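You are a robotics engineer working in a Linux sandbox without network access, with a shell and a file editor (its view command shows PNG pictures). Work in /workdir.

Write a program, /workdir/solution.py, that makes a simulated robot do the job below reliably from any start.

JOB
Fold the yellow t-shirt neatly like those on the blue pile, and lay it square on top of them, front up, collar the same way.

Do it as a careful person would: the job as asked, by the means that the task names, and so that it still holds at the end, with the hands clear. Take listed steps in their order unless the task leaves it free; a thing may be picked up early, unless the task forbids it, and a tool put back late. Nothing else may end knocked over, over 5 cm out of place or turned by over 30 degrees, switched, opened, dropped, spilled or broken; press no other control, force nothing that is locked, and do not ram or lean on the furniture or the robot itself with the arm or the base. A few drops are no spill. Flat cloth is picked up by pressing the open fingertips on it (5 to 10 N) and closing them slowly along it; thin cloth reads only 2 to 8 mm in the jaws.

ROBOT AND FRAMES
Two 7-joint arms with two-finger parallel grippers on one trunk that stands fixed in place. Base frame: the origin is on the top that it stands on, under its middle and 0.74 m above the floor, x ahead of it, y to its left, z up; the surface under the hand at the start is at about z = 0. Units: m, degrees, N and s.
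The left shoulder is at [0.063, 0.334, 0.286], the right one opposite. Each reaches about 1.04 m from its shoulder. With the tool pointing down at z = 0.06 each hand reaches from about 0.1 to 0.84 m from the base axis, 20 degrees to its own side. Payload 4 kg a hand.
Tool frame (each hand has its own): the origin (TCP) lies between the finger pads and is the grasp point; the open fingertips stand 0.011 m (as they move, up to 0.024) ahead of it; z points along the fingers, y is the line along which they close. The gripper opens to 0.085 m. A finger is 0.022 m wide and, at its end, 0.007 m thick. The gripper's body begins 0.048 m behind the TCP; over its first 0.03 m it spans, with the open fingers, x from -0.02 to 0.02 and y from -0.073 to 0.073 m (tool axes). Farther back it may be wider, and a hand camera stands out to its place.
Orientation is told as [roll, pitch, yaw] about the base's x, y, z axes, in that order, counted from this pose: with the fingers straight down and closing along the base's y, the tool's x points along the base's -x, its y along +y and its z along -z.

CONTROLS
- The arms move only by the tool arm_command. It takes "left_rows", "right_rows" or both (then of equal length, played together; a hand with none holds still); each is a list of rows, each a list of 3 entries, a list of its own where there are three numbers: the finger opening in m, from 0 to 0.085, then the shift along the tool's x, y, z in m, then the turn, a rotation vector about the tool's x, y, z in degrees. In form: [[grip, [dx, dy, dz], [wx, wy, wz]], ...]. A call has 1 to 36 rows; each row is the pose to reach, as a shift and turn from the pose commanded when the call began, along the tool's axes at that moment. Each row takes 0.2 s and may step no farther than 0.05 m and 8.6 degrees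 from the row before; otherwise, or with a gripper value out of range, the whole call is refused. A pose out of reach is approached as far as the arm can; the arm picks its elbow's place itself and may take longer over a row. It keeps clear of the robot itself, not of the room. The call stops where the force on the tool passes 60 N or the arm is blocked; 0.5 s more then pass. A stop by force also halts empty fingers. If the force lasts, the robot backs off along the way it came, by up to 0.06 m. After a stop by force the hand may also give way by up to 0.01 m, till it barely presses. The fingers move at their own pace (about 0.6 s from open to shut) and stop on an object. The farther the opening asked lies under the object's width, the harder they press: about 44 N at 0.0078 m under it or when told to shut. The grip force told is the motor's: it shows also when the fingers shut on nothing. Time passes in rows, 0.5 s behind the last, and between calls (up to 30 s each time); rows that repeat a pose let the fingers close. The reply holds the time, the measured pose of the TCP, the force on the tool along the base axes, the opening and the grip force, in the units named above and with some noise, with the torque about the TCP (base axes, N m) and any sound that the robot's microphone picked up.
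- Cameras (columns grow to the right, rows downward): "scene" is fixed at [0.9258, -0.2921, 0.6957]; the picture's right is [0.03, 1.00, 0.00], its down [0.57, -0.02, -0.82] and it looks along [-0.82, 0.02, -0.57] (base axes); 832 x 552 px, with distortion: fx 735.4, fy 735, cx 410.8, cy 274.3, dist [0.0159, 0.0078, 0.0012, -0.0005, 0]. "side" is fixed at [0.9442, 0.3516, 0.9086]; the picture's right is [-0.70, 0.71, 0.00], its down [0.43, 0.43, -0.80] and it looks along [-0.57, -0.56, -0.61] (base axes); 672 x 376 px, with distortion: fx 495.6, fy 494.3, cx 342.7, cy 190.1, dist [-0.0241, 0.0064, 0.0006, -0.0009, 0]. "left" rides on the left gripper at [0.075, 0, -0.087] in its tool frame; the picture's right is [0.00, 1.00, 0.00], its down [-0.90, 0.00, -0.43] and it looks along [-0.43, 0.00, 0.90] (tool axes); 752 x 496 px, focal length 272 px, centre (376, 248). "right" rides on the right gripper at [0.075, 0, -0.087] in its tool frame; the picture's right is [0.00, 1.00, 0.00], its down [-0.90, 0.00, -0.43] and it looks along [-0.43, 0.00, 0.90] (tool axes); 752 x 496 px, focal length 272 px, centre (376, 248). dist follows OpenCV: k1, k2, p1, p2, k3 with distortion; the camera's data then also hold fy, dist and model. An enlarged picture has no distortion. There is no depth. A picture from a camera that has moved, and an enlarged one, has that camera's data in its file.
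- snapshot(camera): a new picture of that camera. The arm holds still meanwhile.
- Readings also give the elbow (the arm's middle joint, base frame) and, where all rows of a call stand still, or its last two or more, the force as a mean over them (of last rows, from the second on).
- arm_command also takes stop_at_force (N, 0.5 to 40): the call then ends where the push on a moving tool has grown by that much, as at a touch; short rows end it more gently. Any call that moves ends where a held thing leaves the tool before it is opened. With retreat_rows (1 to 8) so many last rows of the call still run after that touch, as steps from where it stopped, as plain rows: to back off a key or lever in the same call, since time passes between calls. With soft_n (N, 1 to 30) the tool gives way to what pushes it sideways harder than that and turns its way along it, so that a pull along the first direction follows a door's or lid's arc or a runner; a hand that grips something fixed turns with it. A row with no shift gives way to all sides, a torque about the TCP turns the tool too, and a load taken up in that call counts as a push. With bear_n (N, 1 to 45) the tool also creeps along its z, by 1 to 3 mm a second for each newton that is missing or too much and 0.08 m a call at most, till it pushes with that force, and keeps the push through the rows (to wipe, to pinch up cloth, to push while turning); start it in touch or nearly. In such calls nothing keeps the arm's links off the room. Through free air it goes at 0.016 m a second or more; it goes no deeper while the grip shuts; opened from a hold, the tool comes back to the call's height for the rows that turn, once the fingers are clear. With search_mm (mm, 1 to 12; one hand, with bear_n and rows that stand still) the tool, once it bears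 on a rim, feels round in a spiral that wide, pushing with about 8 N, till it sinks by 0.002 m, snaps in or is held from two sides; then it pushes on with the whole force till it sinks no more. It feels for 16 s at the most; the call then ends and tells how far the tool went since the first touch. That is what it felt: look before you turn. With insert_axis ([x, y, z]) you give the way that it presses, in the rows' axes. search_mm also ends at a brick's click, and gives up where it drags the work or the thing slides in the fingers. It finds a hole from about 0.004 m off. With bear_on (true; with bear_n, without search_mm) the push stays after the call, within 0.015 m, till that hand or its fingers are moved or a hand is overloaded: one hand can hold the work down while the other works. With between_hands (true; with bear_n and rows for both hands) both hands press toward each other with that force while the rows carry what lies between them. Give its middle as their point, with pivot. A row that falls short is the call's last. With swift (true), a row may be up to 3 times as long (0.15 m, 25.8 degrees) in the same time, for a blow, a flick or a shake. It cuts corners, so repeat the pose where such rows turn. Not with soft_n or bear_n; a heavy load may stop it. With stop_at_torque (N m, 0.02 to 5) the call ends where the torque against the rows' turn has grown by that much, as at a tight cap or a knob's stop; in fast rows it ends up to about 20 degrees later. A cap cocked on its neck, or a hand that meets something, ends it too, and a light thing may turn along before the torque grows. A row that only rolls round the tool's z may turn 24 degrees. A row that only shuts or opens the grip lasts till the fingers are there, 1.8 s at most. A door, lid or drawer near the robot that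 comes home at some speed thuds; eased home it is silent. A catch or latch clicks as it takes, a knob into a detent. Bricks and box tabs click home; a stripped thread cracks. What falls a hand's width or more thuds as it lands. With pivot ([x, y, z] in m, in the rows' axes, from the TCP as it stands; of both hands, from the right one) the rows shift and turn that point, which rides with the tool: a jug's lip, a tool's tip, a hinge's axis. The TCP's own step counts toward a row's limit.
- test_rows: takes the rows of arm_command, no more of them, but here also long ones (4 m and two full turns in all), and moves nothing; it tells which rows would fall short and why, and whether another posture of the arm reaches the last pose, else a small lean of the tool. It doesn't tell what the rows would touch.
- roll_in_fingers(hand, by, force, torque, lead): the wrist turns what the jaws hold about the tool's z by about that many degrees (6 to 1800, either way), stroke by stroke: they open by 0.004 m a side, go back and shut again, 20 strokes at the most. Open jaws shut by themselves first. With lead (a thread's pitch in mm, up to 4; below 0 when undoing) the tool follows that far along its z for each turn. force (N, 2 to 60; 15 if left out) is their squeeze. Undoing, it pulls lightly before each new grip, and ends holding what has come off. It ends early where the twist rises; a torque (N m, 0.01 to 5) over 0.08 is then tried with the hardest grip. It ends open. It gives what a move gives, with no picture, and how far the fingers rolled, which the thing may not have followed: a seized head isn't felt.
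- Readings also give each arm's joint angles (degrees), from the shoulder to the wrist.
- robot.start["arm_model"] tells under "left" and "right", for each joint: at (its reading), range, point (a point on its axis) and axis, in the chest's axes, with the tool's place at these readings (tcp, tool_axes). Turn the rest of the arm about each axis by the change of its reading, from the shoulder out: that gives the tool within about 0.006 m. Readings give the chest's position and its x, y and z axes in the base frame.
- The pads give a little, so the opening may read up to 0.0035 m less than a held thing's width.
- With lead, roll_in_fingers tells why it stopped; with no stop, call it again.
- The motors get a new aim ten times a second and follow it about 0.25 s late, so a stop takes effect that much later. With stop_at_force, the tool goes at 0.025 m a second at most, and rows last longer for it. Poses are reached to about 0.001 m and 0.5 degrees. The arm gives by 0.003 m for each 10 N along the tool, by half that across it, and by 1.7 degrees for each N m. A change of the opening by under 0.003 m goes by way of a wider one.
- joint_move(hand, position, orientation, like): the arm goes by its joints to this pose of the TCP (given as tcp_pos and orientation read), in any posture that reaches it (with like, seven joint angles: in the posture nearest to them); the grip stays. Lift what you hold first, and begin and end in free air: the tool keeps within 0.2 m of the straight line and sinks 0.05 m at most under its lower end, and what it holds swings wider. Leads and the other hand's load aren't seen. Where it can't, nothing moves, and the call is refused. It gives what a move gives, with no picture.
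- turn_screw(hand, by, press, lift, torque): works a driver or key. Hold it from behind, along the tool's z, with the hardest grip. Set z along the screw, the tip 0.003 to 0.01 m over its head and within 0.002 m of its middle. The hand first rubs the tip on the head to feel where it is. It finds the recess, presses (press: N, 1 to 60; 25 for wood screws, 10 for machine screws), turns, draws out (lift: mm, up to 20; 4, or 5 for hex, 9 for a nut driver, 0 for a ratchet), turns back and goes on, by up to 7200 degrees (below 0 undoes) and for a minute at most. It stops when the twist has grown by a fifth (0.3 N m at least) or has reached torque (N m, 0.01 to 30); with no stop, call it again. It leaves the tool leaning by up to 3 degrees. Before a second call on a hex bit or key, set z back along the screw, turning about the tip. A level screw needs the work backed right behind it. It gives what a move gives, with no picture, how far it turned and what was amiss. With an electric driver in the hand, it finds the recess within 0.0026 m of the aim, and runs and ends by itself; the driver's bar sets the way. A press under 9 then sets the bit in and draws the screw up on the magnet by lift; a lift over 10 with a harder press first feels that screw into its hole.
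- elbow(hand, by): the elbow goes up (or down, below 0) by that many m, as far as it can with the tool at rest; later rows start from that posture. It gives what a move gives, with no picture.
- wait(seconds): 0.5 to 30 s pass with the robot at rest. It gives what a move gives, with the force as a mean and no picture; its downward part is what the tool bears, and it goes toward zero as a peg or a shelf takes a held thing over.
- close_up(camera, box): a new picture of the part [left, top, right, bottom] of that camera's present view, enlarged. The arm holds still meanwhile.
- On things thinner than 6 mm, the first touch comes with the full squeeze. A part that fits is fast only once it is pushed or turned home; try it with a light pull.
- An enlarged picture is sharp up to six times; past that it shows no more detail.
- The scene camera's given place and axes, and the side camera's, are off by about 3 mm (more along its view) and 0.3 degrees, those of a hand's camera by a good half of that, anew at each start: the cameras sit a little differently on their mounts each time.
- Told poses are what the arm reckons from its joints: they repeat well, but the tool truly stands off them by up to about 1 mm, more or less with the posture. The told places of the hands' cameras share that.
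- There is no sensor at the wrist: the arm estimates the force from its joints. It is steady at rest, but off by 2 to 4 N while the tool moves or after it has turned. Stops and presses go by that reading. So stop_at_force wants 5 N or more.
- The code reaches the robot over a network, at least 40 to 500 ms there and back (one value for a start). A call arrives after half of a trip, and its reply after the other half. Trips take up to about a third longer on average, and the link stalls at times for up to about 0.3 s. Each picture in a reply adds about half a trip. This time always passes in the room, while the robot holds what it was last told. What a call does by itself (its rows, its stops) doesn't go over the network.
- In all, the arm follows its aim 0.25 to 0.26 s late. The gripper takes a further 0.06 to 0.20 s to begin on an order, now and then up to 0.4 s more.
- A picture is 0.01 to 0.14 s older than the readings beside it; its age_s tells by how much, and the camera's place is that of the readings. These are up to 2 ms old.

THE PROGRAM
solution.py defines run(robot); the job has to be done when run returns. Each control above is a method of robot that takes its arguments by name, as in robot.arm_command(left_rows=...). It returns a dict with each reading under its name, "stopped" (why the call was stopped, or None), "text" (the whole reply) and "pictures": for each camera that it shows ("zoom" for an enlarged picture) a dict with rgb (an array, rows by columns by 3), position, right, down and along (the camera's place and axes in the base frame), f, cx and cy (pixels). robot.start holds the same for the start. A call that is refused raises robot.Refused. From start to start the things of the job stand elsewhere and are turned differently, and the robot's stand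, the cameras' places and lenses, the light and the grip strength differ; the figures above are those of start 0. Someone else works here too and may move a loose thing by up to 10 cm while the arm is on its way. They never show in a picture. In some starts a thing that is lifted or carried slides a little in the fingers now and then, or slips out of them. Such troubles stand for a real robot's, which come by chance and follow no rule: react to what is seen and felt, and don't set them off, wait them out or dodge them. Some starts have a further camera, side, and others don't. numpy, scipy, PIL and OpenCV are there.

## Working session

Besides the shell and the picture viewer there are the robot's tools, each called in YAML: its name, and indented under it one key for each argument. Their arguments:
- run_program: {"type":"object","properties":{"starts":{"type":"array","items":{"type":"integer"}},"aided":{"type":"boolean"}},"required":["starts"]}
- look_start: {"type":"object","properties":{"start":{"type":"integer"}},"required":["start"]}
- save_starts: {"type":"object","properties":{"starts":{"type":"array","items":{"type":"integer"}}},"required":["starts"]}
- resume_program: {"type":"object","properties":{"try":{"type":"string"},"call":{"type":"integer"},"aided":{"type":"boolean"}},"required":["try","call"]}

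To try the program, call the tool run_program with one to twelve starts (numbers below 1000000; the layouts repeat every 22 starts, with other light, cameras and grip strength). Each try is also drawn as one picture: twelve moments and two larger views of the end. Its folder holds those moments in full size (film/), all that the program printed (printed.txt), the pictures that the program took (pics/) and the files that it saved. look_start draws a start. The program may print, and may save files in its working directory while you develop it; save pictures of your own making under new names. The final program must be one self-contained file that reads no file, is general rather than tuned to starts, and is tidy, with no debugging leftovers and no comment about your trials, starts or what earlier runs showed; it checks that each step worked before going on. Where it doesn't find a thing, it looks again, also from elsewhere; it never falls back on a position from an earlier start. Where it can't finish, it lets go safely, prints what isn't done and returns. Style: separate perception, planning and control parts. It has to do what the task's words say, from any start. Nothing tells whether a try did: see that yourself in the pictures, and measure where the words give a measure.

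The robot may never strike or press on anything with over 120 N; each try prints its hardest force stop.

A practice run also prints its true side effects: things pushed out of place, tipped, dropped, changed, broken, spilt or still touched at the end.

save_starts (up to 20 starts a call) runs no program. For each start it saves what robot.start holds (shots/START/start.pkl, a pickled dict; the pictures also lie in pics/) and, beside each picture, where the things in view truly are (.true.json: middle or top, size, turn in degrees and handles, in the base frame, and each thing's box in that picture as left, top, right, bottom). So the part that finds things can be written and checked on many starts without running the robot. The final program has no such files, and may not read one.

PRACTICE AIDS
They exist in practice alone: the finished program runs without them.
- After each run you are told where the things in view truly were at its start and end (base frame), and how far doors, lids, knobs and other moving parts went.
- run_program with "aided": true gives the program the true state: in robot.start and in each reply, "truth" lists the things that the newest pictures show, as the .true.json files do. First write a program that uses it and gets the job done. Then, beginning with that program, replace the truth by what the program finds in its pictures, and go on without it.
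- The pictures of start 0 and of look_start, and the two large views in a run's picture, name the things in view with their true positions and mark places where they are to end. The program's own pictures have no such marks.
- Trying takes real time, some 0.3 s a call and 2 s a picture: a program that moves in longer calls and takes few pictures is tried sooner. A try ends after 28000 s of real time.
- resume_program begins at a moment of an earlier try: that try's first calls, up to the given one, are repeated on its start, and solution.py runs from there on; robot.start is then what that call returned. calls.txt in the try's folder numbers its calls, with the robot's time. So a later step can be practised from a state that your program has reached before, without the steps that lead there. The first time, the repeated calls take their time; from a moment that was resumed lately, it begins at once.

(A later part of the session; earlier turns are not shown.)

```bash
cd /workdir; ls; wc -l src/* solution.py; cat build.py; cat src/a_head.py src/b_see.py
```

```text
build.py
dev
log.txt
pics
runs
shots
solution.py
src
start0
    75 src/a_head.py
   418 src/b_see.py
   125 src/c_kin.py
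   246 src/d_plan.py
   125 src/e_arms.py
   320 src/f_job.py
  1309 solution.py
  2618 total
import sys,glob,re,pickle
s=''.join(open(f).read() for f in sorted(glob.glob('/workdir/src/*.py')))
if 'final' in sys.argv: s=''.join(l for l in s.splitlines(True) if not l.rstrip().endswith('# dev'))
if 'resume' in sys.argv:
    run,step=sys.argv[2:4]; step,_,k=step.partition(':')
    L=open(f'/workdir/runs/{run}/log.txt').read()
    st=eval(re.findall(rf'===== {step}\nSTATE (.*)',L)[int(k or -1)])
    n=int(re.findall(r'start(\d+)',run)[0])
    p=pickle.load(open(f'/workdir/shots/{n if n<40 else n%22}/start.pkl','rb'))
    st['start']={k:p[k] for k in('arm_model','chest position')}
    if len(sys.argv)>4: st['variant']=eval(sys.argv[4])
    s=s.replace('RESUME = None',f'RESUME = {st!r}')
    print([l.strip()[:50] for l in open(f'/workdir/runs/{run}/calls.txt') if abs(float(l.split()[1])-st['clock'])<3.5],st['clock'])
open('/workdir/solution.py','w').write(s); compile(s,'s','exec'); print(len(s.splitlines()),'lines')
"""Fold the yellow t-shirt like those on the blue pile and lay it on top of them."""
from contextlib import suppress
from dataclasses import dataclass, replace
import time, pickle, traceback  # dev

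import cv2
import numpy as np
from numpy.linalg import norm
from scipy import ndimage
from scipy.spatial.transform import Rotation

LEFT, RIGHT = HANDS = ("left", "right")

# The cut of the shirt in m, across from its middle line and up from its hem.
HALF_BODY = 0.16
ARMPIT_UP = 0.245
SLEEVE_TIP = (0.245, 0.335)
COLLAR_POINT = (0.047, 0.427)
CUFF = 0.096
LENGTH = 0.41
T0 = time.time(); np.set_printoptions(precision=3, suppress=True, legacy='1.25')  # dev
STAGE = [""]  # dev
RESUME = None  # dev
GIVE_UP = 150  # dev
FAULT = None  # dev
def log(*a):  # dev
    with open("log.txt", "a") as f: print(*[np.round(x, 4) if isinstance(x, (np.ndarray, float)) else x for x in a], file=f)  # dev


# ---------------------------------------------------------------------------
# Geometry
# ---------------------------------------------------------------------------

def unit(angle):
    return np.array([np.cos(np.radians(angle)), np.sin(np.radians(angle))])


def heading(vector):
    return np.degrees(np.arctan2(vector[1], vector[0]))


def normal(vector):
    """The vector turned a quarter to the left."""
    return np.array([-vector[1], vector[0]])


def direction(vector):
    return vector / max(norm(vector), 1e-9)


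def at(xy, z):
    return np.array([xy[0], xy[1], z], float)


def nearest_turn(angle, to, period=360.0):
    return to + (angle - to + period / 2) % period - period / 2


def angle_between(a, b):
    return np.degrees(np.arccos(np.clip((np.trace(a.T @ b) - 1) / 2, -1, 1)))


def fit_line(points):
    """A point on the line through the points, its direction along them, and their scatter."""
    fit = cv2.fitLine(np.float32(points * 1000), cv2.DIST_HUBER, 0, 0.01, 0.001).ravel().astype(float)
    way, point = fit[:2], fit[2:] / 1000
    if way @ (points[-1] - points[0]) < 0:
        way = -way
    return point, way, np.sqrt(np.mean(((points - point) @ normal(way)) ** 2))


def crossing(point_a, way_a, point_b, way_b):
    return point_a + way_a * ((point_b - point_a) @ normal(way_b)) / (way_a @ normal(way_b))


# ---------------------------------------------------------------------------
# Perception: pictures and the map of the table
# ---------------------------------------------------------------------------

CELL = 0.002
MAP_ORIGIN = np.array([-0.06, -1.0])
MAP_SHAPE = (440, 850)
CLOTH_LEVEL = 0.004
OPEN_FINGERS = np.array([[0, 496], [0, 440], [90, 365], [165, 355], [245, 274], [507, 274], [587, 355],
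                         [662, 365], [752, 440], [752, 496]])
SHUT_FINGERS = np.array([[60, 496], [290, 345], [333, 335], [345, 262], [407, 262], [419, 335], [462, 345], [692, 496]])


def project(picture, points):
    """Pixels of base-frame points in a hand camera's picture."""
    offset = points - picture["position"]
    depth = np.maximum(offset @ picture["along"], 1e-3)
    return np.stack([picture["f"] * (offset @ picture["right"]) / depth + picture["cx"] - 0.5,
                     picture["f"] * (offset @ picture["down"]) / depth + picture["cy"] - 0.5], -1)


def unproject(picture, pixels, z):
    """Where the rays of these pixels meet the level z."""
    slopes = (pixels + 0.5 - [picture["cx"], picture["cy"]]) / picture["f"]
    rays = slopes @ np.array([picture["right"], picture["down"]]) + picture["along"]
    eye = np.asarray(picture["position"])
    return eye[:2] + rays[:, :2] * ((z - eye[2]) / np.minimum(rays[:, 2:], -1e-3))


def map_points(z):
    rows, columns = np.indices(MAP_SHAPE, np.float32)
    return np.dstack([MAP_ORIGIN[0] + CELL * rows, MAP_ORIGIN[1] + CELL * columns, np.full(MAP_SHAPE, z)])


def clear_of_fingers(picture):
    fingers = SHUT_FINGERS if picture.get("shut") else OPEN_FINGERS
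    return cv2.fillPoly(np.ones(picture["rgb"].shape[:2], np.uint8), [fingers], 0)


def balanced(picture):
    """The picture's colours relative to the pale table and floor."""
    rgb = cv2.GaussianBlur(np.float32(picture["rgb"]), (0, 0), 0.7) + 4
    sample = rgb[::4, ::4].reshape(-1, 3)
    pale = sample[(sample.min(1) > 0.62 * sample.max(1)) & (sample.min(1) > 70)]
    return rgb / (np.median(pale, axis=0) if len(pale) > 100 else 180)


def yellowness(rgb):
    return (rgb[..., 0] - rgb[..., 2]) / (rgb[..., 0] + 0.1)


def blueness(rgb):
    return (rgb[..., 2] - np.maximum(rgb[..., 0], rgb[..., 1])) / (rgb[..., 2] + 0.03)


def largest_patch(mask):
    """The largest connected part of a mask with its holes filled, and that part's border."""
    mask = cv2.morphologyEx(np.uint8(mask), cv2.MORPH_OPEN, np.ones((3, 3), np.uint8))
    borders = cv2.findContours(mask, cv2.RETR_EXTERNAL, cv2.CHAIN_APPROX_NONE)[0]
    if not borders:
        return mask > 0, np.zeros((0, 2), int)
    border = max(borders, key=cv2.contourArea)
    return cv2.drawContours(np.zeros_like(mask), [border], 0, 1, -1) > 0, border[:, 0]


class TopView:
    """A hand camera's picture redrawn as a map of one level: rows run along x, columns along y."""

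    def __init__(self, picture, level=CLOTH_LEVEL):
        self.level = level
        pixels = np.float32(project(picture, map_points(level)))
        self.seen = cv2.remap(clear_of_fingers(picture), pixels, None, cv2.INTER_NEAREST) > 0
        self.rgb = cv2.remap(np.float32(balanced(picture)), pixels, None, cv2.INTER_LINEAR,
                             borderMode=cv2.BORDER_REPLICATE)
        self.yellow = self.seen & (yellowness(self.rgb) > 0.33)
        self.red = self.yellow & (self.rgb[..., 1] < 0.5 * self.rgb[..., 0])


def sample(image, points):
    """Values of a map at base-frame points."""
    cells = (np.asarray(points) - MAP_ORIGIN) / CELL
    return ndimage.map_coordinates(image, np.moveaxis(cells, -1, 0), output=np.float32, order=1)


def patch_points(origin, way_a, span_a, way_b, span_b, pitch=0.004):
    a, b = np.meshgrid(np.arange(*span_a, pitch), np.arange(*span_b, pitch), indexing="ij")
    return origin + a[..., None] * way_a + b[..., None] * way_b


def find_table_edge(picture):
    """The x of the table's front edge: the nearest long break in its plain top. None if there is none."""
    view = TopView(picture, 0.0)
    plain = view.seen & (view.rgb.min(2) > 0.45) & (np.abs(yellowness(view.rgb)) < 0.2)
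    plain = ndimage.binary_erosion(ndimage.binary_closing(plain, iterations=3), iterations=6)
    smooth = cv2.blur(np.log(view.rgb), (25, 2))
    change = np.abs(np.roll(smooth, -2, 0) - np.roll(smooth, 1, 0)).max(2)
    width = plain.sum(1)
    share = ((change > 0.022) & plain).sum(1) / np.maximum(width, 120)
    strength = (np.minimum(change, 0.2) * plain).sum(1) / np.maximum(width, 120)
    x = MAP_ORIGIN[0] + CELL * np.arange(MAP_SHAPE[0])
    rows = np.flatnonzero((share > 0.35) & (x > 0.3))
    if not len(rows):
        return None
    return x[rows[0] + np.argmax(strength[rows[0]:rows[0] + 4])]


# ---------------------------------------------------------------------------
# Perception: the shirt
# ---------------------------------------------------------------------------

@dataclass
class Side:
    """One side of the shirt lying flat: its hem corner and the ways to the collar and off the cloth."""
    corner: np.ndarray
    up: np.ndarray
    out: np.ndarray

    def point(self, across, up):
        return self.corner + (across - HALF_BODY) * self.out + up * self.up

    def coordinates(self, points):
        return (points - self.corner) @ self.out + HALF_BODY, (points - self.corner) @ self.up


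@dataclass
class Cuff:
    """The end of a sleeve: its outer corner, the way along it from there, and the way off the cloth."""
    tip: np.ndarray
    along: np.ndarray
    out: np.ndarray
    score: float


class Cloth:
    """The shirt's silhouette in a top view. Its outline runs anticlockwise, a point for each cell."""

    def __init__(self, view, table_edge):
        self.view = view
        on_table = MAP_ORIGIN[0] + CELL * np.arange(MAP_SHAPE[0]) < table_edge + 0.06
        self.mask, border = largest_patch(view.yellow & on_table[:, None])
        self.area = self.mask.sum() * CELL ** 2
        self.found = self.area > 0.004
        if not self.found:
            return
        self.centre = MAP_ORIGIN + CELL * np.argwhere(self.mask).mean(0)
        self.whole = (ndimage.binary_dilation(self.mask, iterations=2) & ~view.seen).sum() < 15
        self.motif = MAP_ORIGIN + CELL * np.argwhere(view.red & self.mask)
        self.front_shows = len(self.motif) * CELL ** 2 > 3e-4
        points = MAP_ORIGIN + CELL * ndimage.gaussian_filter1d(border[:, ::-1] * 1.0, 1.0, axis=0, mode="wrap")
        if cv2.contourArea(np.float32(points), True) < 0:
            points = points[::-1]
        run = np.r_[0, np.cumsum(norm(np.diff(points, axis=0), axis=1))]
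        self.outline = np.column_stack([np.interp(np.arange(0, run[-1], CELL), run, part) for part in points.T])

    def stretch(self, index, start, end):
        """The outline from start to end, both counted in m from the point with this index."""
        steps = np.arange(round(start / CELL), round(end / CELL), 1 if end > start else -1)
        return self.outline[(index + steps) % len(self.outline)]

    def bends(self, leg):
        """How sharply the outline turns at each point, in degrees; corners count up, notches down."""
        count = round(leg / CELL)
        before = self.outline - np.roll(self.outline, count, 0)
        after = np.roll(self.outline, -count, 0) - self.outline
        return nearest_turn(heading(after.T) - heading(before.T), 0)

    def corners(self, leg, least):
        bends = self.bends(leg)
        peaks = bends == ndimage.maximum_filter1d(bends, 2 * round(leg / CELL) + 1, mode="wrap")
        in_view = sample(ndimage.minimum_filter(self.view.seen, 9), self.outline) > 0.5
        return np.flatnonzero(peaks & (bends > least) & in_view)

    def cover(self, origin, way_a, span_a, way_b, span_b):
        """The share of a rectangle that the cloth covers."""
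        return sample(self.mask, patch_points(origin, way_a, span_a, way_b, span_b)).mean()

    def rim(self, start, way):
        """Where the cloth ends on the way from a point inside it."""
        points = start + np.arange(0, 0.5, 0.001)[:, None] * way
        return points[np.argmax(sample(self.mask, points) < 0.5)]

    def unmoved_at(self, point, view):
        """Whether a newer view shows the cloth round this point where it was."""
        points = patch_points(point, unit(0), (-0.05, 0.05), unit(90), (-0.05, 0.05))
        both = np.minimum(sample(self.view.seen, points), sample(view.seen, points)) > 0.5
        changed = np.abs(sample(self.view.yellow, points) - sample(view.yellow, points)) > 0.5
        log("    changed", float((changed & both).sum() / max(both.sum(), 1)), "seen", float(both.mean()))  # dev
        return (changed & both).sum() <= 0.2 * both.sum()


def stitch_contrast(cloth, start, end, out):
    """How clearly a dark line of stitches runs just inside this edge of the cloth."""
    points = patch_points(start, -out, (0.002, 0.028), direction(end - start), (0.012, norm(end - start) - 0.012), 0.001)
    shade = np.log(sample(cloth.view.rgb[..., 0], points))
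    dips = np.minimum(shade[:-8], shade[8:]) - shade[4:-4]
    return np.median(ndimage.maximum_filter1d(ndimage.uniform_filter1d(dips, 12, axis=1), 3, axis=0), axis=1).max()


def find_cuffs(cloth):
    """Sleeve ends on the outline, the clearest first: short hemmed edges between two corners."""
    corners, bends = cloth.corners(0.016, 45), cloth.bends(0.016)
    cuffs = []
    for first, second in zip(corners, np.roll(corners, -1)):
        a, b = cloth.outline[first], cloth.outline[second]
        run = (second - first) % len(cloth.outline) * CELL
        if not 0.7 * CUFF < norm(b - a) < 1.25 * CUFF or run > 1.2 * norm(b - a):
            continue
        _, way, scatter = fit_line(cloth.stretch(first, 0.008, run - 0.008))
        out = -normal(way)
        score = (min(stitch_contrast(cloth, a, b, out), 0.1) / 0.1 - scatter / 0.005
                 - abs(norm(b - a) - CUFF) / 0.05 - max(0, 75 - min(bends[first], bends[second])) / 40)
        # A sleeve's upper edge is longer than its lower one, so the tip is the corner farther from a notch.
        notches = np.flatnonzero(bends < -30)
        before = ((first - notches) % len(bends)).min(initial=len(bends))
        after = ((notches - second) % len(bends)).min(initial=len(bends))
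        cuffs.append(Cuff(a, way, out, score) if before + 0.02 / CELL > after else Cuff(b, -way, out, score))
    return sorted(cuffs, key=lambda cuff: -cuff.score)


def find_far_cuff(cloth, held):
    """The far sleeve's end of a shirt that has been drawn out by its other sleeve, with its collar to the left.

    A sleeve that has rolled up shows no cuff; it is then taken for the far end's corner on the collar's side.
    """
    pull = direction(cloth.centre - held)
    far = (cloth.outline @ pull).max() - 0.07
    end = cloth.outline[cloth.outline @ pull > far]
    corner = end[np.argmax(end @ (pull + 0.8 * normal(pull)))]
    for cuff in find_cuffs(cloth):
        apart = norm(cuff.tip - corner)
        if cuff.tip @ pull > far and cuff.out @ pull > 0.4 and cuff.score > (-0.7 if apart < 0.03 else 0.2):
            return cuff
    return Cuff(corner + 0.006 * normal(pull), -normal(pull), pull, -np.inf)


def find_hem(cloth, out):
    """The two corners of a hem that lies straight and faces about this way, anticlockwise, or None."""
    corners = cloth.corners(0.04, 55)
    for first, second in zip(corners, np.roll(corners, -1)):
        run = (second - first) % len(cloth.outline) * CELL
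        if abs(run - 2 * HALF_BODY) > 0.07:
            continue
        _, way, scatter = fit_line(cloth.stretch(first, 0.015, run - 0.015))
        if scatter < 0.012 and -normal(way) @ out > 0.6:
            return [Side(sharp_corner(cloth, first), normal(way), -way), Side(sharp_corner(cloth, second), normal(way), way)]
    return None


def sharp_corner(cloth, index):
    """Where the two edges that meet near this point of the outline would cross."""
    before, after = fit_line(cloth.stretch(index, -0.012, -0.06)), fit_line(cloth.stretch(index, 0.012, 0.06))
    return crossing(*before[:2], *after[:2]) if abs(before[1] @ after[1]) < 0.7 else cloth.outline[index]


def find_side(cloth, up):
    """The side that runs from a hem corner about this way with the cloth to its left, or None."""
    sides = []
    for index in cloth.corners(0.03, 55):
        hem_point, hem_way, _ = fit_line(cloth.stretch(index, -0.012, -0.045))
        point, way, scatter = fit_line(cloth.stretch(index, 0.02, 0.13))
        if scatter < 0.004 and way @ up > 0.85 and abs(way @ hem_way) < 0.5:
            sides.append(Side(crossing(point, way, hem_point, hem_way), way, -normal(way)))
    return min(sides, key=lambda side: side.corner @ up, default=None)


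def true_to_collar(cloth, side):
    """The side turned so that it fits the collar's point, and how much of its length is lost in creases."""
    across, up = side.coordinates(cloth.outline)
    point = cloth.outline[np.argmax(np.where(np.abs(across - COLLAR_POINT[0] - 0.02) < 0.065, up, -np.inf))]
    seen, flat = point - side.corner, side.point(*COLLAR_POINT) - side.corner
    way = unit(heading(side.up) + heading(seen) - heading(flat))
    return Side(side.corner, way, -normal(way)), norm(flat) - norm(seen)


def find_sleeve(cloth, side):
    """The end of the sleeve on this side, or None if the sleeve does not lie spread out."""
    across, up = side.coordinates(cloth.outline)
    tip = cloth.outline[np.argmax(np.where((up > 0.2) & (up < 0.42), across + 0.2 * up, -np.inf))]
    if side.coordinates(tip)[0] < HALF_BODY + 0.04:
        return None
    for cuff in find_cuffs(cloth):
        if norm(cuff.tip - tip) < 0.03:
            return cuff
    return Cuff(tip, direction(-side.out - 1.7 * side.up), direction(1.7 * side.out - side.up), -np.inf)


# ---------------------------------------------------------------------------
# Perception: folded shirts
# ---------------------------------------------------------------------------

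FACE_DROP, RIM_DROP = 0.007, 0.014  # How far a folded shirt's chest and its rounded rim lie under its top.
COLLAR_RISE = 0.012
SIZE_TOLERANCE, STICK_OUT = 0.025, 0.015


@dataclass
class Box:
    """A folded shirt or a pile of them; up points to the collar."""
    centre: np.ndarray
    up: np.ndarray
    length: float
    width: float
    height: float = 0.0

    def point(self, up, left):
        return self.centre + up * self.up + left * normal(self.up)

    def corners(self):
        return np.array([self.point(a * self.length / 2, b * self.width / 2)
                         for a, b in ((1, 1), (1, -1), (-1, -1), (-1, 1))])

    def beyond(self, points):
        """How far the points reach past the upper, lower, left and right edge."""
        ways = np.array([self.up, -self.up, normal(self.up), -normal(self.up)])
        return ((points - self.centre) @ ways.T).max(0) - np.repeat([self.length, self.width], 2) / 2


def pile_border(picture):
    """The pixels round the blue pile, or None unless all of it shows."""
    inner = ndimage.binary_erosion(clear_of_fingers(picture), iterations=2)
    blue = ndimage.binary_erosion(blueness(balanced(picture)) > 0.17)
    best, best_area = None, 0.02
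    for border in cv2.findContours(np.uint8(ndimage.binary_dilation(blue, iterations=3)),
                                   cv2.RETR_EXTERNAL, cv2.CHAIN_APPROX_NONE)[0]:
        pixels = border[:, 0]
        ground = np.float32(unproject(picture, pixels, 0.0))
        area = cv2.contourArea(ground)
        if (best_area < area < 0.15 and area > 0.75 * np.prod(cv2.minAreaRect(ground)[1])
                and inner[pixels[:, 1], pixels[:, 0]].all()):
            best, best_area = pixels, area
    return best


def bounding_box(points, up):
    """The rectangle round the points whose up is nearest to the given way."""
    angle = cv2.minAreaRect(np.float32(points * 1000))[2]
    up = unit(nearest_turn(angle, heading(up), 90))
    axes = np.array([up, normal(up)])
    low, high = (points @ axes.T).min(0), (points @ axes.T).max(0)
    return Box((low + high) / 2 @ axes, up, *(high - low))


def fitted_box(cloth, up):
    """The rectangle that the cloth's edges follow, leaving out what sticks out."""
    box = bounding_box(cloth.outline, up)
    shares = np.linspace(-0.4, 0.4, 17)
    for _ in range(2):
        left = normal(box.up)
        sides = [np.array([cloth.rim(box.point(share * box.length, 0), way) for share in shares]) for way in (left, -left)]
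        ends = [np.array([cloth.rim(box.point(0, share * box.width), way) for share in shares]) for way in (box.up, -box.up)]
        up = direction(fit_line(sides[0])[1] + fit_line(sides[1])[1])
        top, bottom = np.median(ends @ up, axis=1)
        high, low = np.median(sides @ normal(up), axis=1)
        box = Box((top + bottom) / 2 * up + (high + low) / 2 * normal(up), up, top - bottom, high - low)
    return box


def collar_notch(points, box):
    """How far the outline falls back between the collar's two points at the box's upper end."""
    up, left = (points - box.centre) @ box.up, (points - box.centre) @ normal(box.up)

    def reach(low, high):
        return up[(left > low) & (left < high)].max(initial=0.0)

    return (reach(0.03, 0.075) + reach(-0.075, -0.03)) / 2 - reach(-0.012, 0.012)


def find_pile(picture, height):
    """The top of the pile in a picture taken from about above it, or None."""
    border = pile_border(picture)
    if border is None:
        return None
    points = unproject(picture, border, height - RIM_DROP)
    box = max((bounding_box(points, unit(angle)) for angle in (0, 90, 180, 270)),
              key=lambda option: (option.length > option.width, collar_notch(points, option)))
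    return replace(box, height=height)


def surface_level(pictures, centre):
    """The level at which the weave round this point looks alike in two pictures from different places."""
    patch = patch_points(centre, unit(0), (-0.07, 0.07), unit(90), (-0.06, 0.06), 0.001)
    shades = [np.log(np.float32(picture["rgb"]).sum(2) + 10) for picture in pictures]

    def likeness(level):
        points = np.dstack([patch, np.full(patch.shape[:2], level)])
        views = [cv2.remap(shade, np.float32(project(picture, points)), None, cv2.INTER_LINEAR)
                 for shade, picture in zip(shades, pictures)]
        weaves = [(cv2.GaussianBlur(view, (0, 0), 1.2) - cv2.GaussianBlur(view, (0, 0), 4)).ravel() for view in views]
        return np.corrcoef(*weaves)[0, 1]

    return max(np.arange(0.01, 0.12, 0.001), key=likeness)


def track_pile(picture, pile):
    """Where the pile is now, from a picture in which its collar end may be hidden."""
    view = TopView(picture, pile.height - RIM_DROP)
    near = norm(map_points(0)[..., :2] - pile.centre, axis=2) < 0.26
    mask, border = largest_patch(view.seen & near & (blueness(view.rgb) > 0.17))
    if mask.sum() * CELL ** 2 < 0.4 * pile.length * pile.width:
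        return pile
    part = bounding_box(MAP_ORIGIN + CELL * border[:, ::-1], pile.up)
    centre = part.point((pile.length - part.length) / 2, 0)
    log("track", part, centre - pile.centre)  # dev
    if abs(part.width - pile.width) > 0.02 or norm(centre - pile.centre) < 0.018:
        return pile
    return replace(pile, centre=centre, up=part.up)


def folding_fault(cloth, box, pile, slack=0.0):
    """What keeps the shirt with this box, collar up, from being folded like those on the pile, or None."""
    beyond = box.beyond(cloth.outline)
    if not cloth.front_shows or abs((cloth.motif.mean(0) - box.centre) @ normal(box.up)) > SIZE_TOLERANCE + slack:
        return "its front does not show in the middle"
    if max(abs(box.length + beyond[0] - pile.length), abs(box.width - pile.width)) > SIZE_TOLERANCE + slack:
        return "it is not the size of the others"
    if (beyond - [COLLAR_RISE, 0, 0, 0]).max() > STICK_OUT + slack:
        return "a part of it sticks out"
    return None
```

```bash
cd /workdir; cat src/c_kin.py src/d_plan.py
```

```text
# ---------------------------------------------------------------------------
# Planning: poses and reach
# ---------------------------------------------------------------------------

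SHUT, AJAR, OPEN = 0.0, 0.04, 0.085
FINGERTIP = 0.024
FINGERS_DOWN = np.diag([-1.0, 1.0, -1.0])
UPRIGHT = (0.0, 0.0)


def tilt(lean):
    return Rotation.from_rotvec([lean[1], -lean[0], 0.0], degrees=True).as_matrix()


@dataclass
class Pose:
    """A pose of a tool. Its camera looks towards the yaw and its jaws close across that.

    The lean is a vector in degrees: the way that the fingers point off the vertical.
    """
    position: np.ndarray
    yaw: float
    grip: float = SHUT
    lean: np.ndarray = UPRIGHT

    def __post_init__(self):
        self.position, self.lean = np.array(self.position, float), np.array(self.lean, float)

    @property
    def axes(self):
        return tilt(self.lean) @ Rotation.from_euler("z", self.yaw, degrees=True).as_matrix() @ FINGERS_DOWN

    @property
    def fingertips(self):
        return self.position + FINGERTIP * self.axes[:, 2]

    def with_fingertips_at(self, point):
        return self.shifted(point - self.fingertips)

    def shifted(self, shift):
        return replace(self, position=self.position + shift)

    def towards(self, other, share):
        return Pose(*(a + share * (b - a) for a, b in zip(vars(self).values(), vars(other).values())))


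def hand_clearance(poses):
    """The gap between the two hands, each taken as balls round its fingers, body, camera and wrist."""
    balls = np.array([[0, 0, 0, 0.02], [0, -0.045, -0.07, 0.022], [0, 0.045, -0.07, 0.022], [0.075, 0, -0.095, 0.025],
                      [0.055, 0, -0.2, 0.03], *([0, 0, z, 0.042] for z in np.arange(-0.1, -0.33, -0.03))])
    left, right = (pose.position + balls[:, :3] @ pose.axes.T for pose in poses)
    return (norm(left[:, None] - right, axis=2) - balls[:, 3:] - balls[:, 3]).min()


class Chain:
    """The kinematics of one arm."""

    def __init__(self, model, chest):
        self.rest = np.array(model["at"], float)
        self.ranges = np.array(model["range"], float)
        self.points = np.array(model["point"]) + chest
        self.axes = np.array([direction(np.array(axis, float)) for axis in model["axis"]])
        self.tcp = np.array(model["tcp"]) + chest
        self.tool = Rotation.from_matrix(np.array(model["tool_axes"]).T).as_matrix()
        self.shoulder = np.r_[self.points[0, :2], self.points[1, 2]]
        self.upper_arm = norm(self.points[3] - self.points[1])
        self.forearm = norm(self.points[5] - self.points[3])
        self.hand = norm(self.tcp - self.points[5])

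    def forward(self, joints):
        """The tool's position and axes, and each joint's place and axis."""
        turns = Rotation.from_rotvec(self.axes * np.radians(joints - self.rest)[:, None]).as_matrix()
        rotation, shift = np.eye(3), np.zeros(3)
        points, axes = [], []
        for turn, point, axis in zip(turns, self.points, self.axes):
            points.append(rotation @ point + shift)
            axes.append(rotation @ axis)
            shift = shift + rotation @ (point - turn @ point)
            rotation = rotation @ turn
        return rotation @ self.tcp + shift, rotation @ self.tool, np.array(points), np.array(axes)

    def bearing(self, pose):
        """The heading from the shoulder to the wrist."""
        return heading(pose.position - self.hand * pose.axes[:, 2] - self.shoulder)

    def posture(self, pose):
        """Joint angles for the pose with the elbow up."""
        goal = pose.axes
        seeds = [np.array([self.bearing(pose) * self.axes[0, 2], 25, 0, 95, 0, 60, roll]) for roll in range(-150, 151, 60)]
        joints = min(seeds, key=lambda seed: angle_between(self.forward(seed)[1], goal))
        for _ in range(40):
            position, tool, points, axes = self.forward(joints)
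            error = np.r_[pose.position - position, 0.3 * Rotation.from_matrix(goal @ tool.T).as_rotvec()]
            if norm(error) < 3e-4:
                break
            jacobian = np.vstack([np.cross(axes, position - points).T, 0.3 * axes.T])
            jacobian[:, 2] = 0
            step = np.degrees(jacobian.T @ np.linalg.solve(jacobian @ jacobian.T + 1e-4 * np.eye(6), error))
            joints = np.clip(joints + step * 20 / max(np.abs(step).max(), 20), *self.ranges.T)
        self.residual = norm(error)  # dev
        return joints

    def at_ease(self, position, leans):
        """Which of these leans leave the elbow and the wrist well inside their ranges."""
        size = np.radians(norm(leans, axis=1))
        fingers = np.c_[np.radians(leans) * np.sinc(size / np.pi)[:, None], -np.cos(size)]
        wrist = position - self.hand * fingers - self.shoulder
        reach, radius = norm(wrist, axis=1), norm(wrist[:, :2], axis=1)
        cosine = (reach ** 2 + self.forearm ** 2 - self.upper_arm ** 2) / (2 * reach * self.forearm)
        slope = np.arctan2(wrist[:, 2], radius) - np.arccos(np.clip(cosine, -1, 1))
        forearm = np.c_[wrist[:, :2] * (np.cos(slope) / radius)[:, None], np.sin(slope)]
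        return ((reach > 0.258) & (radius > 0.2) & (reach < self.upper_arm + self.forearm - 0.02)
                & ((forearm * fingers).sum(1) > np.cos(np.radians(108))))

    def leaned(self, pose, level_jaws=False):
        """The pose leaning just as much more as the arm needs to reach it, or None."""
        offset = (pose.position - self.shoulder)[:2]
        way = direction(offset) * (1 if norm(offset) > 0.4 or pose.position[2] > 0.45 else -1)
        if level_jaws:
            way = unit(pose.yaw) * np.sign(unit(pose.yaw) @ way)
        leans = pose.lean + np.arange(0, 60, 0.5)[:, None] * way
        reached = self.at_ease(pose.position, leans)
        return replace(pose, lean=leans[np.argmax(reached)]) if reached.any() else None


# ---------------------------------------------------------------------------
# Planning: looks, pinches and the ways of the hands
# ---------------------------------------------------------------------------

INSET = 0.014
CORNER_INSET = 0.02
FINGER_WIDTH = 0.022
SLEEVE_HOLD = (0.223, 0.325)
HEM_HOLD = (HALF_BODY - INSET, CORNER_INSET)
FOLD_LOOP = 0.033
SPRING_BACK = 0.016  # The side folds open by this much while the folded shirt is carried.


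def view_pose(chain, target, height):
    """A pose from which the hand's camera sees the table round the target."""
    sideways = target[1] - chain.shoulder[1]
    x = max(target[0] + 0.015, chain.shoulder[0] + np.sqrt(max(0.28 ** 2 - sideways ** 2, 0.15 ** 2)))
    return Pose([x, target[1], height], 180, OPEN, (np.degrees(np.arctan2(target[0] + 0.015 - x, height + 0.09)), 0))


@dataclass
class Pinch:
    """A grip on the cloth just inside an edge: out is the heading off the cloth, level the height of its support."""
    point: np.ndarray
    out: float
    yaw: float
    lean: np.ndarray = UPRIGHT
    level: float = 0.0
    opening: float = AJAR

    def pose(self, height, grip):
        """The pose with the lowest edge of the shut fingertips this far over the support."""
        slant = np.radians(norm(self.lean))
        point = self.point + 0.006 * np.sin(2 * slant) * direction(np.array(self.lean))
        tips = at(point, self.level + height + FINGER_WIDTH / 2 * np.sin(slant))
        return Pose(tips, self.yaw, grip, self.lean).with_fingertips_at(tips)

    def approach(self):
        """Down onto the cloth, a light press, then shut."""
        return [self.pose(height, grip) for height, grip in (
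            (0.01, self.opening), (0.004, self.opening), (-0.0025, self.opening), (0.0, SHUT), (0.0, SHUT))]


def plan_pinch(chain, point, out, yaw_near, leeway=30, level=0.0):
    """The most upright pinch across the edge that the arm reaches with both fingertips down, or None."""
    options = []
    for turn in range(-leeway, leeway + 1, 5):
        yaw = nearest_turn(heading(out) + 90, yaw_near, 180) + turn
        pinch = Pinch(point, heading(out) + turn, yaw, UPRIGHT, level)
        for _ in range(3):
            pose = chain.leaned(pinch.pose(0.0, SHUT), level_jaws=True)
            if pose is None:
                break
            pinch.lean = pose.lean
        if pose and 15 < yaw - chain.bearing(pose) < 345 and -55 < pinch.lean @ unit(yaw) < 25:
            options.append((abs(turn) + 2 * norm(pinch.lean), turn, pinch))
    return min(options)[2] if options else None


def cuff_point(cuff):
    return cuff.tip + CORNER_INSET * cuff.along - INSET * cuff.out


def first_hold(chain, cloth, edge, pile):
    """A pinch on a shirt that lies anyhow: on a cuff, with the camera towards its tip, or else on an outermost end."""
    def pinch_at(point, out, yaw):
        on_pile = pile.beyond(point[None]).max() < 0.015
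        if 0.14 < point[0] < edge - 0.005:
            return plan_pinch(chain, point, out, yaw, 90, level=pile.height if on_pile else 0.0)
        return None

    holds = [(cuff_point(cuff), cuff.out, heading(cuff.along) + 180) for cuff in find_cuffs(cloth) if cuff.score > -1.0]
    log("cuffs", find_cuffs(cloth)[:2])  # dev
    for end in cloth.outline[np.argsort(-norm(cloth.outline - cloth.centre, axis=1))[::5]]:
        out = direction(end - cloth.centre)
        holds.append((end - CORNER_INSET * out, out, 180))
    return next(filter(None, (pinch_at(*hold) for hold in holds)), None)


def side_hold(chains, side, cuff, edge):
    """Pinches on the sleeve and the hem corner of the shirt's far side."""
    overhang = cuff_point(cuff)[0] - (edge - 0.008)
    on_table = cuff_point(cuff) + np.clip(overhang / max(-cuff.along[0], 0.1), 0, CUFF / 2) * cuff.along
    return {LEFT: plan_pinch(chains[LEFT], on_table, cuff.out, 90),
            RIGHT: plan_pinch(chains[RIGHT], side.point(*HEM_HOLD), side.out, 90)}


def fold_legs(pinches, hinge, out, height, start=0):
    """The way on which the hands turn a flap over the line through the hinge; out points to the flap."""
    legs = []
    for angle in (angle for angle in (25, 55, 90, 125, 155, 180) if angle >= start):
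        leg, share = {}, angle / 180
        for hand, pinch in pinches.items():
            length = (pinch.point - hinge) @ out
            swing = 2 * nearest_turn(heading(out) - pinch.out, 0)
            lean = np.array(pinch.lean) * (1 - share * max(0, 1 - 20 / max(norm(pinch.lean), 1)))
            tips = at(pinch.point - length * (1 - np.cos(np.radians(angle))) * out,
                      height * min(2 * share, 1) + 0.75 * length * np.sin(np.radians(angle)))
            leg[hand] = Pose(tips, pinch.yaw + share * swing, SHUT, lean).with_fingertips_at(tips)
        legs.append(leg)
    return legs


class Workplace:
    """The free part of the table to the right of the pile, and the ways of the hands over it."""

    def __init__(self, edge, pile, right_shoulder):
        self.edge = edge
        self.end = min(pile.corners()[:, 1].min() - 0.028, 0.1)
        self.middle = np.array([edge - 0.17, self.end - 0.28])
        self.near_fold_x = min(edge - 0.22, 0.23)
        self.half_fold_y = min(self.end - 0.02, 0.0)
        # The first fold runs far enough in for the far sleeve to lie on the table, but clear of the right arm's foot.
        self.width, self.foot = pile.width - SPRING_BACK, right_shoulder[0] + 0.05
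        hinge = max(edge - 0.335, self.foot)
        collar = min(self.end - 0.025, -0.055)
        self.far_side = Side(np.array([hinge + pile.width / 2 + HALF_BODY, collar - LENGTH - 0.015]), unit(90), unit(0))

    def draw_out(self):
        """The right hand lifts the shirt by one point and trails it down along the table."""
        return [{RIGHT: Pose([self.middle[0], self.end - back, z], 142)}
                for back, z in ((0.03, 0.56), (0.03, 0.56), (0.05, 0.5), (0.2, 0.29), (0.38, 0.13), (0.5, 0.06))]

    def spread_by_sleeves(self, span):
        """Both hands hang the shirt in front of the table and draw it in over the edge."""
        return [{LEFT: Pose([self.edge + x, self.middle[1] + span / 2, z], 180, SHUT, (0, -lean)),
                 RIGHT: Pose([self.edge + x, self.middle[1] - span / 2, z], 180)}
                for x, z, lean in ((-0.12, 0.2, 0), (0.02, 0.43, 10), (0.05, 0.3, 10), (-0.15, 0.26, 20), (-0.27, 0.2, 28))]

    def gather(self):
        """The hands lift a sleeve and the hem corner under it."""
        return {LEFT: Pose([self.edge - 0.2, self.end - 0.04, 0.36], 150, SHUT, (0, -20)),
                RIGHT: Pose([self.edge - 0.02, self.end - 0.26, 0.3], 135)}

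    def lay_face_down(self):
        """Hanging from one side, at first with its collar low, the shirt is drawn in over the table's edge."""
        span, ahead = 0.29, 0.089
        goal = self.far_side.point(HALF_BODY - 0.25, SLEEVE_HOLD[1])
        legs = []
        for x, z, hem_rise in ((self.edge + 0.02, 0.44, 0.03), (self.edge + 0.05, 0.18, 0.14),
                               (self.edge + 0.02, 0.18, 0), (self.edge - 0.12, 0.16, 0), (goal[0], 0.186, 0)):
            sleeve = np.array([x, goal[1] + 0.14 * (x - goal[0]), z])
            hem = sleeve + [ahead, -np.sqrt(span ** 2 - ahead ** 2 - hem_rise ** 2), hem_rise]
            legs.append({LEFT: Pose(sleeve, 98, SHUT, (-12 if x < 0.25 else 0, 0)), RIGHT: Pose(hem, 98)})
        return legs

    def near_fold(self, side):
        """The hands lay the side that they hold over the back; side is the other one."""
        held = {hand: Pinch(side.point(-across, up), heading(-side.out) + slant, heading(side.up) + slant, lean)
                for hand, (across, up), slant, lean in ((LEFT, SLEEVE_HOLD, 30, (-5, -10)), (RIGHT, HEM_HOLD, 0, UPRIGHT))}
        legs = fold_legs(held, side.point(-self.width / 2 - 0.009, 0), -side.out, 0.012, start=55)
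        for leg in legs:
            tips = leg[LEFT].fingertips
            inwards = np.interp(tips[0] - self.foot, (-0.07, 0.03), (-35, -5))
            leg[LEFT] = replace(leg[LEFT], lean=(inwards, -10)).with_fingertips_at(tips)
            leg[RIGHT].position[0] = max(leg[RIGHT].position[0], self.foot + 0.025)
        legs[0][RIGHT] = legs[1][RIGHT].shifted([0, 0, 0.01])
        return legs

    def far_fold(self, side, pinches, near_half):
        """The hands pull the shirt clear of the robot by its far side and lay that side over the back."""
        x = max(self.near_fold_x + near_half + HALF_BODY, side.corner[0], side.point(HALF_BODY, 0.3)[0])
        goal = Side(np.array([x, side.point(0, 0)[1]]), unit(90), unit(0))
        turn = heading(goal.up) - heading(side.up)
        pulled = {hand: replace(pinch, point=goal.point(*side.coordinates(pinch.point)), out=pinch.out + turn,
                                yaw=pinch.yaw + turn) for hand, pinch in pinches.items()}
        hinge = goal.point(self.width / 2 + 0.017 + 0.7 * (self.width / 2 - near_half), 0)
        return [{hand: pinch.pose(0.012, SHUT) for hand, pinch in pulled.items()},
                *fold_legs(pulled, hinge, goal.out, 0.016)]

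    def set_down(self, poses):
        """Hands that hold the shirt from these poses bring all of it over the table and lower it."""
        def leg(shift, z):
            return {hand: replace(pose, position=at(pose.position[:2] + shift, z)) for hand, pose in poses.items()}

        x, y, z = np.max([pose.position for pose in poses.values()], axis=0)
        shift = np.minimum([self.edge - 0.15 - x, self.end - 0.06 - y], 0)
        if z < 0.07 or not shift.any():
            return [leg(0, min(z, 0.09))]
        return [leg(0, 0.42), leg(shift, 0.38), leg(shift, 0.09)]


class EndHold:
    """Both hands side by side at the box's upper end, each pinching all layers of a folded shirt near a corner."""

    def __init__(self, box, cloth, inset, opening):
        self.box = box
        self.offsets = {LEFT: max(box.width / 2 - 0.025, 0.066), RIGHT: -max(box.width / 2 - 0.025, 0.066)}
        self.pinches = {}
        for hand, left in self.offsets.items():
            end = cloth.rim(box.point(box.length / 2 - 0.025, left), box.up)
            self.pinches[hand] = Pinch(end - inset * box.up, heading(box.up), nearest_turn(heading(box.up) + 90, 180),
                                       self.lean(hand, box.up, 10), box.height + 0.0015, opening)
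        self.middle = np.mean([pinch.point for pinch in self.pinches.values()], axis=0)

    def lean(self, hand, up, backwards):
        """The hands lean apart to make room for each other."""
        return -9 * np.sign(self.offsets[hand]) * normal(up) - backwards * up

    def leg(self, middle, z, turn=0.0, backwards=10.0):
        """The hands with the point between their fingertips here, turned about it since they took hold."""
        up = unit(heading(self.box.up) + turn)
        poses = {}
        for hand, pinch in self.pinches.items():
            tips = at(middle + self.offsets[hand] * normal(up) + (pinch.point - self.middle) @ self.box.up * up, z)
            lean = self.lean(hand, up, backwards)
            if hand == LEFT:
                lean = lean + (0, np.interp(tips[1], (-0.3, -0.05), (-38, 0)) * min(z / 0.02, 1))
            poses[hand] = Pose(tips, pinch.yaw + turn, SHUT, lean).with_fingertips_at(tips)
        return poses


def half_fold_legs(hold, length, fold_y):
    """The shoulders are lifted, the hem is drawn after them, and they are laid back over it to give this length."""
    strip = hold.box
    flap = length - 0.048
    hem_part = (hold.middle - strip.point(-strip.length / 2, 0)) @ strip.up - 0.02 - FOLD_LOOP - flap
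    fold = strip.point(hem_part - strip.length / 2, 0)
    fold = fold + max(fold_y - fold[1], 0) * strip.up
    arc = ((0, 0.18), (-0.4, 0.168), (-0.7, 0.13), (-0.92, 0.075), (-1, 0.03))
    if VARIANT[0]: arc = ((0, 0.165), (-0.35, 0.14), (-0.7, 0.09), (-0.92, 0.05), (-1, 0.03))  # dev
    return [hold.leg(hold.middle + 0.01 * strip.up, 0.07), hold.leg(fold + (flap - 0.085) * strip.up, 0.18),
            *(hold.leg(fold + share * flap * strip.up, z, 0, 0) for share, z in arc)]


def hanging_height(hold, pile):
    """The height from which the folded shirt hangs just down to the top of the pile."""
    return pile.height + hold.box.length - 0.012


def approach_legs(hold, pile):
    """The folded shirt is lifted by its fold and turned, to hang behind the pile's collar end."""
    turn = nearest_turn(heading(-pile.up) - heading(hold.box.up), 0)
    behind = pile.point(pile.length / 2 + 0.03, 0)
    return [hold.leg(hold.middle, hold.box.height + 0.1),
            *(hold.leg(hold.middle + share * (behind - hold.middle), hanging_height(hold, pile) + 0.025, spin * turn)
              for share, spin in ((0.05, 0.25), (0.3, 0.6), (0.6, 0.9), (1, 1)))]


def laying_legs(hold, pile):
    """From there it is drawn onto the pile."""
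    turn = nearest_turn(heading(-pile.up) - heading(hold.box.up), 0)
    return [hold.leg(pile.point(pile.length / 2 + 0.03, 0), hanging_height(hold, pile) - 0.035, turn),
            hold.leg(pile.point(0.022 - (pile.length + hold.box.length) / 4, 0), pile.height + 0.012, turn)]
```

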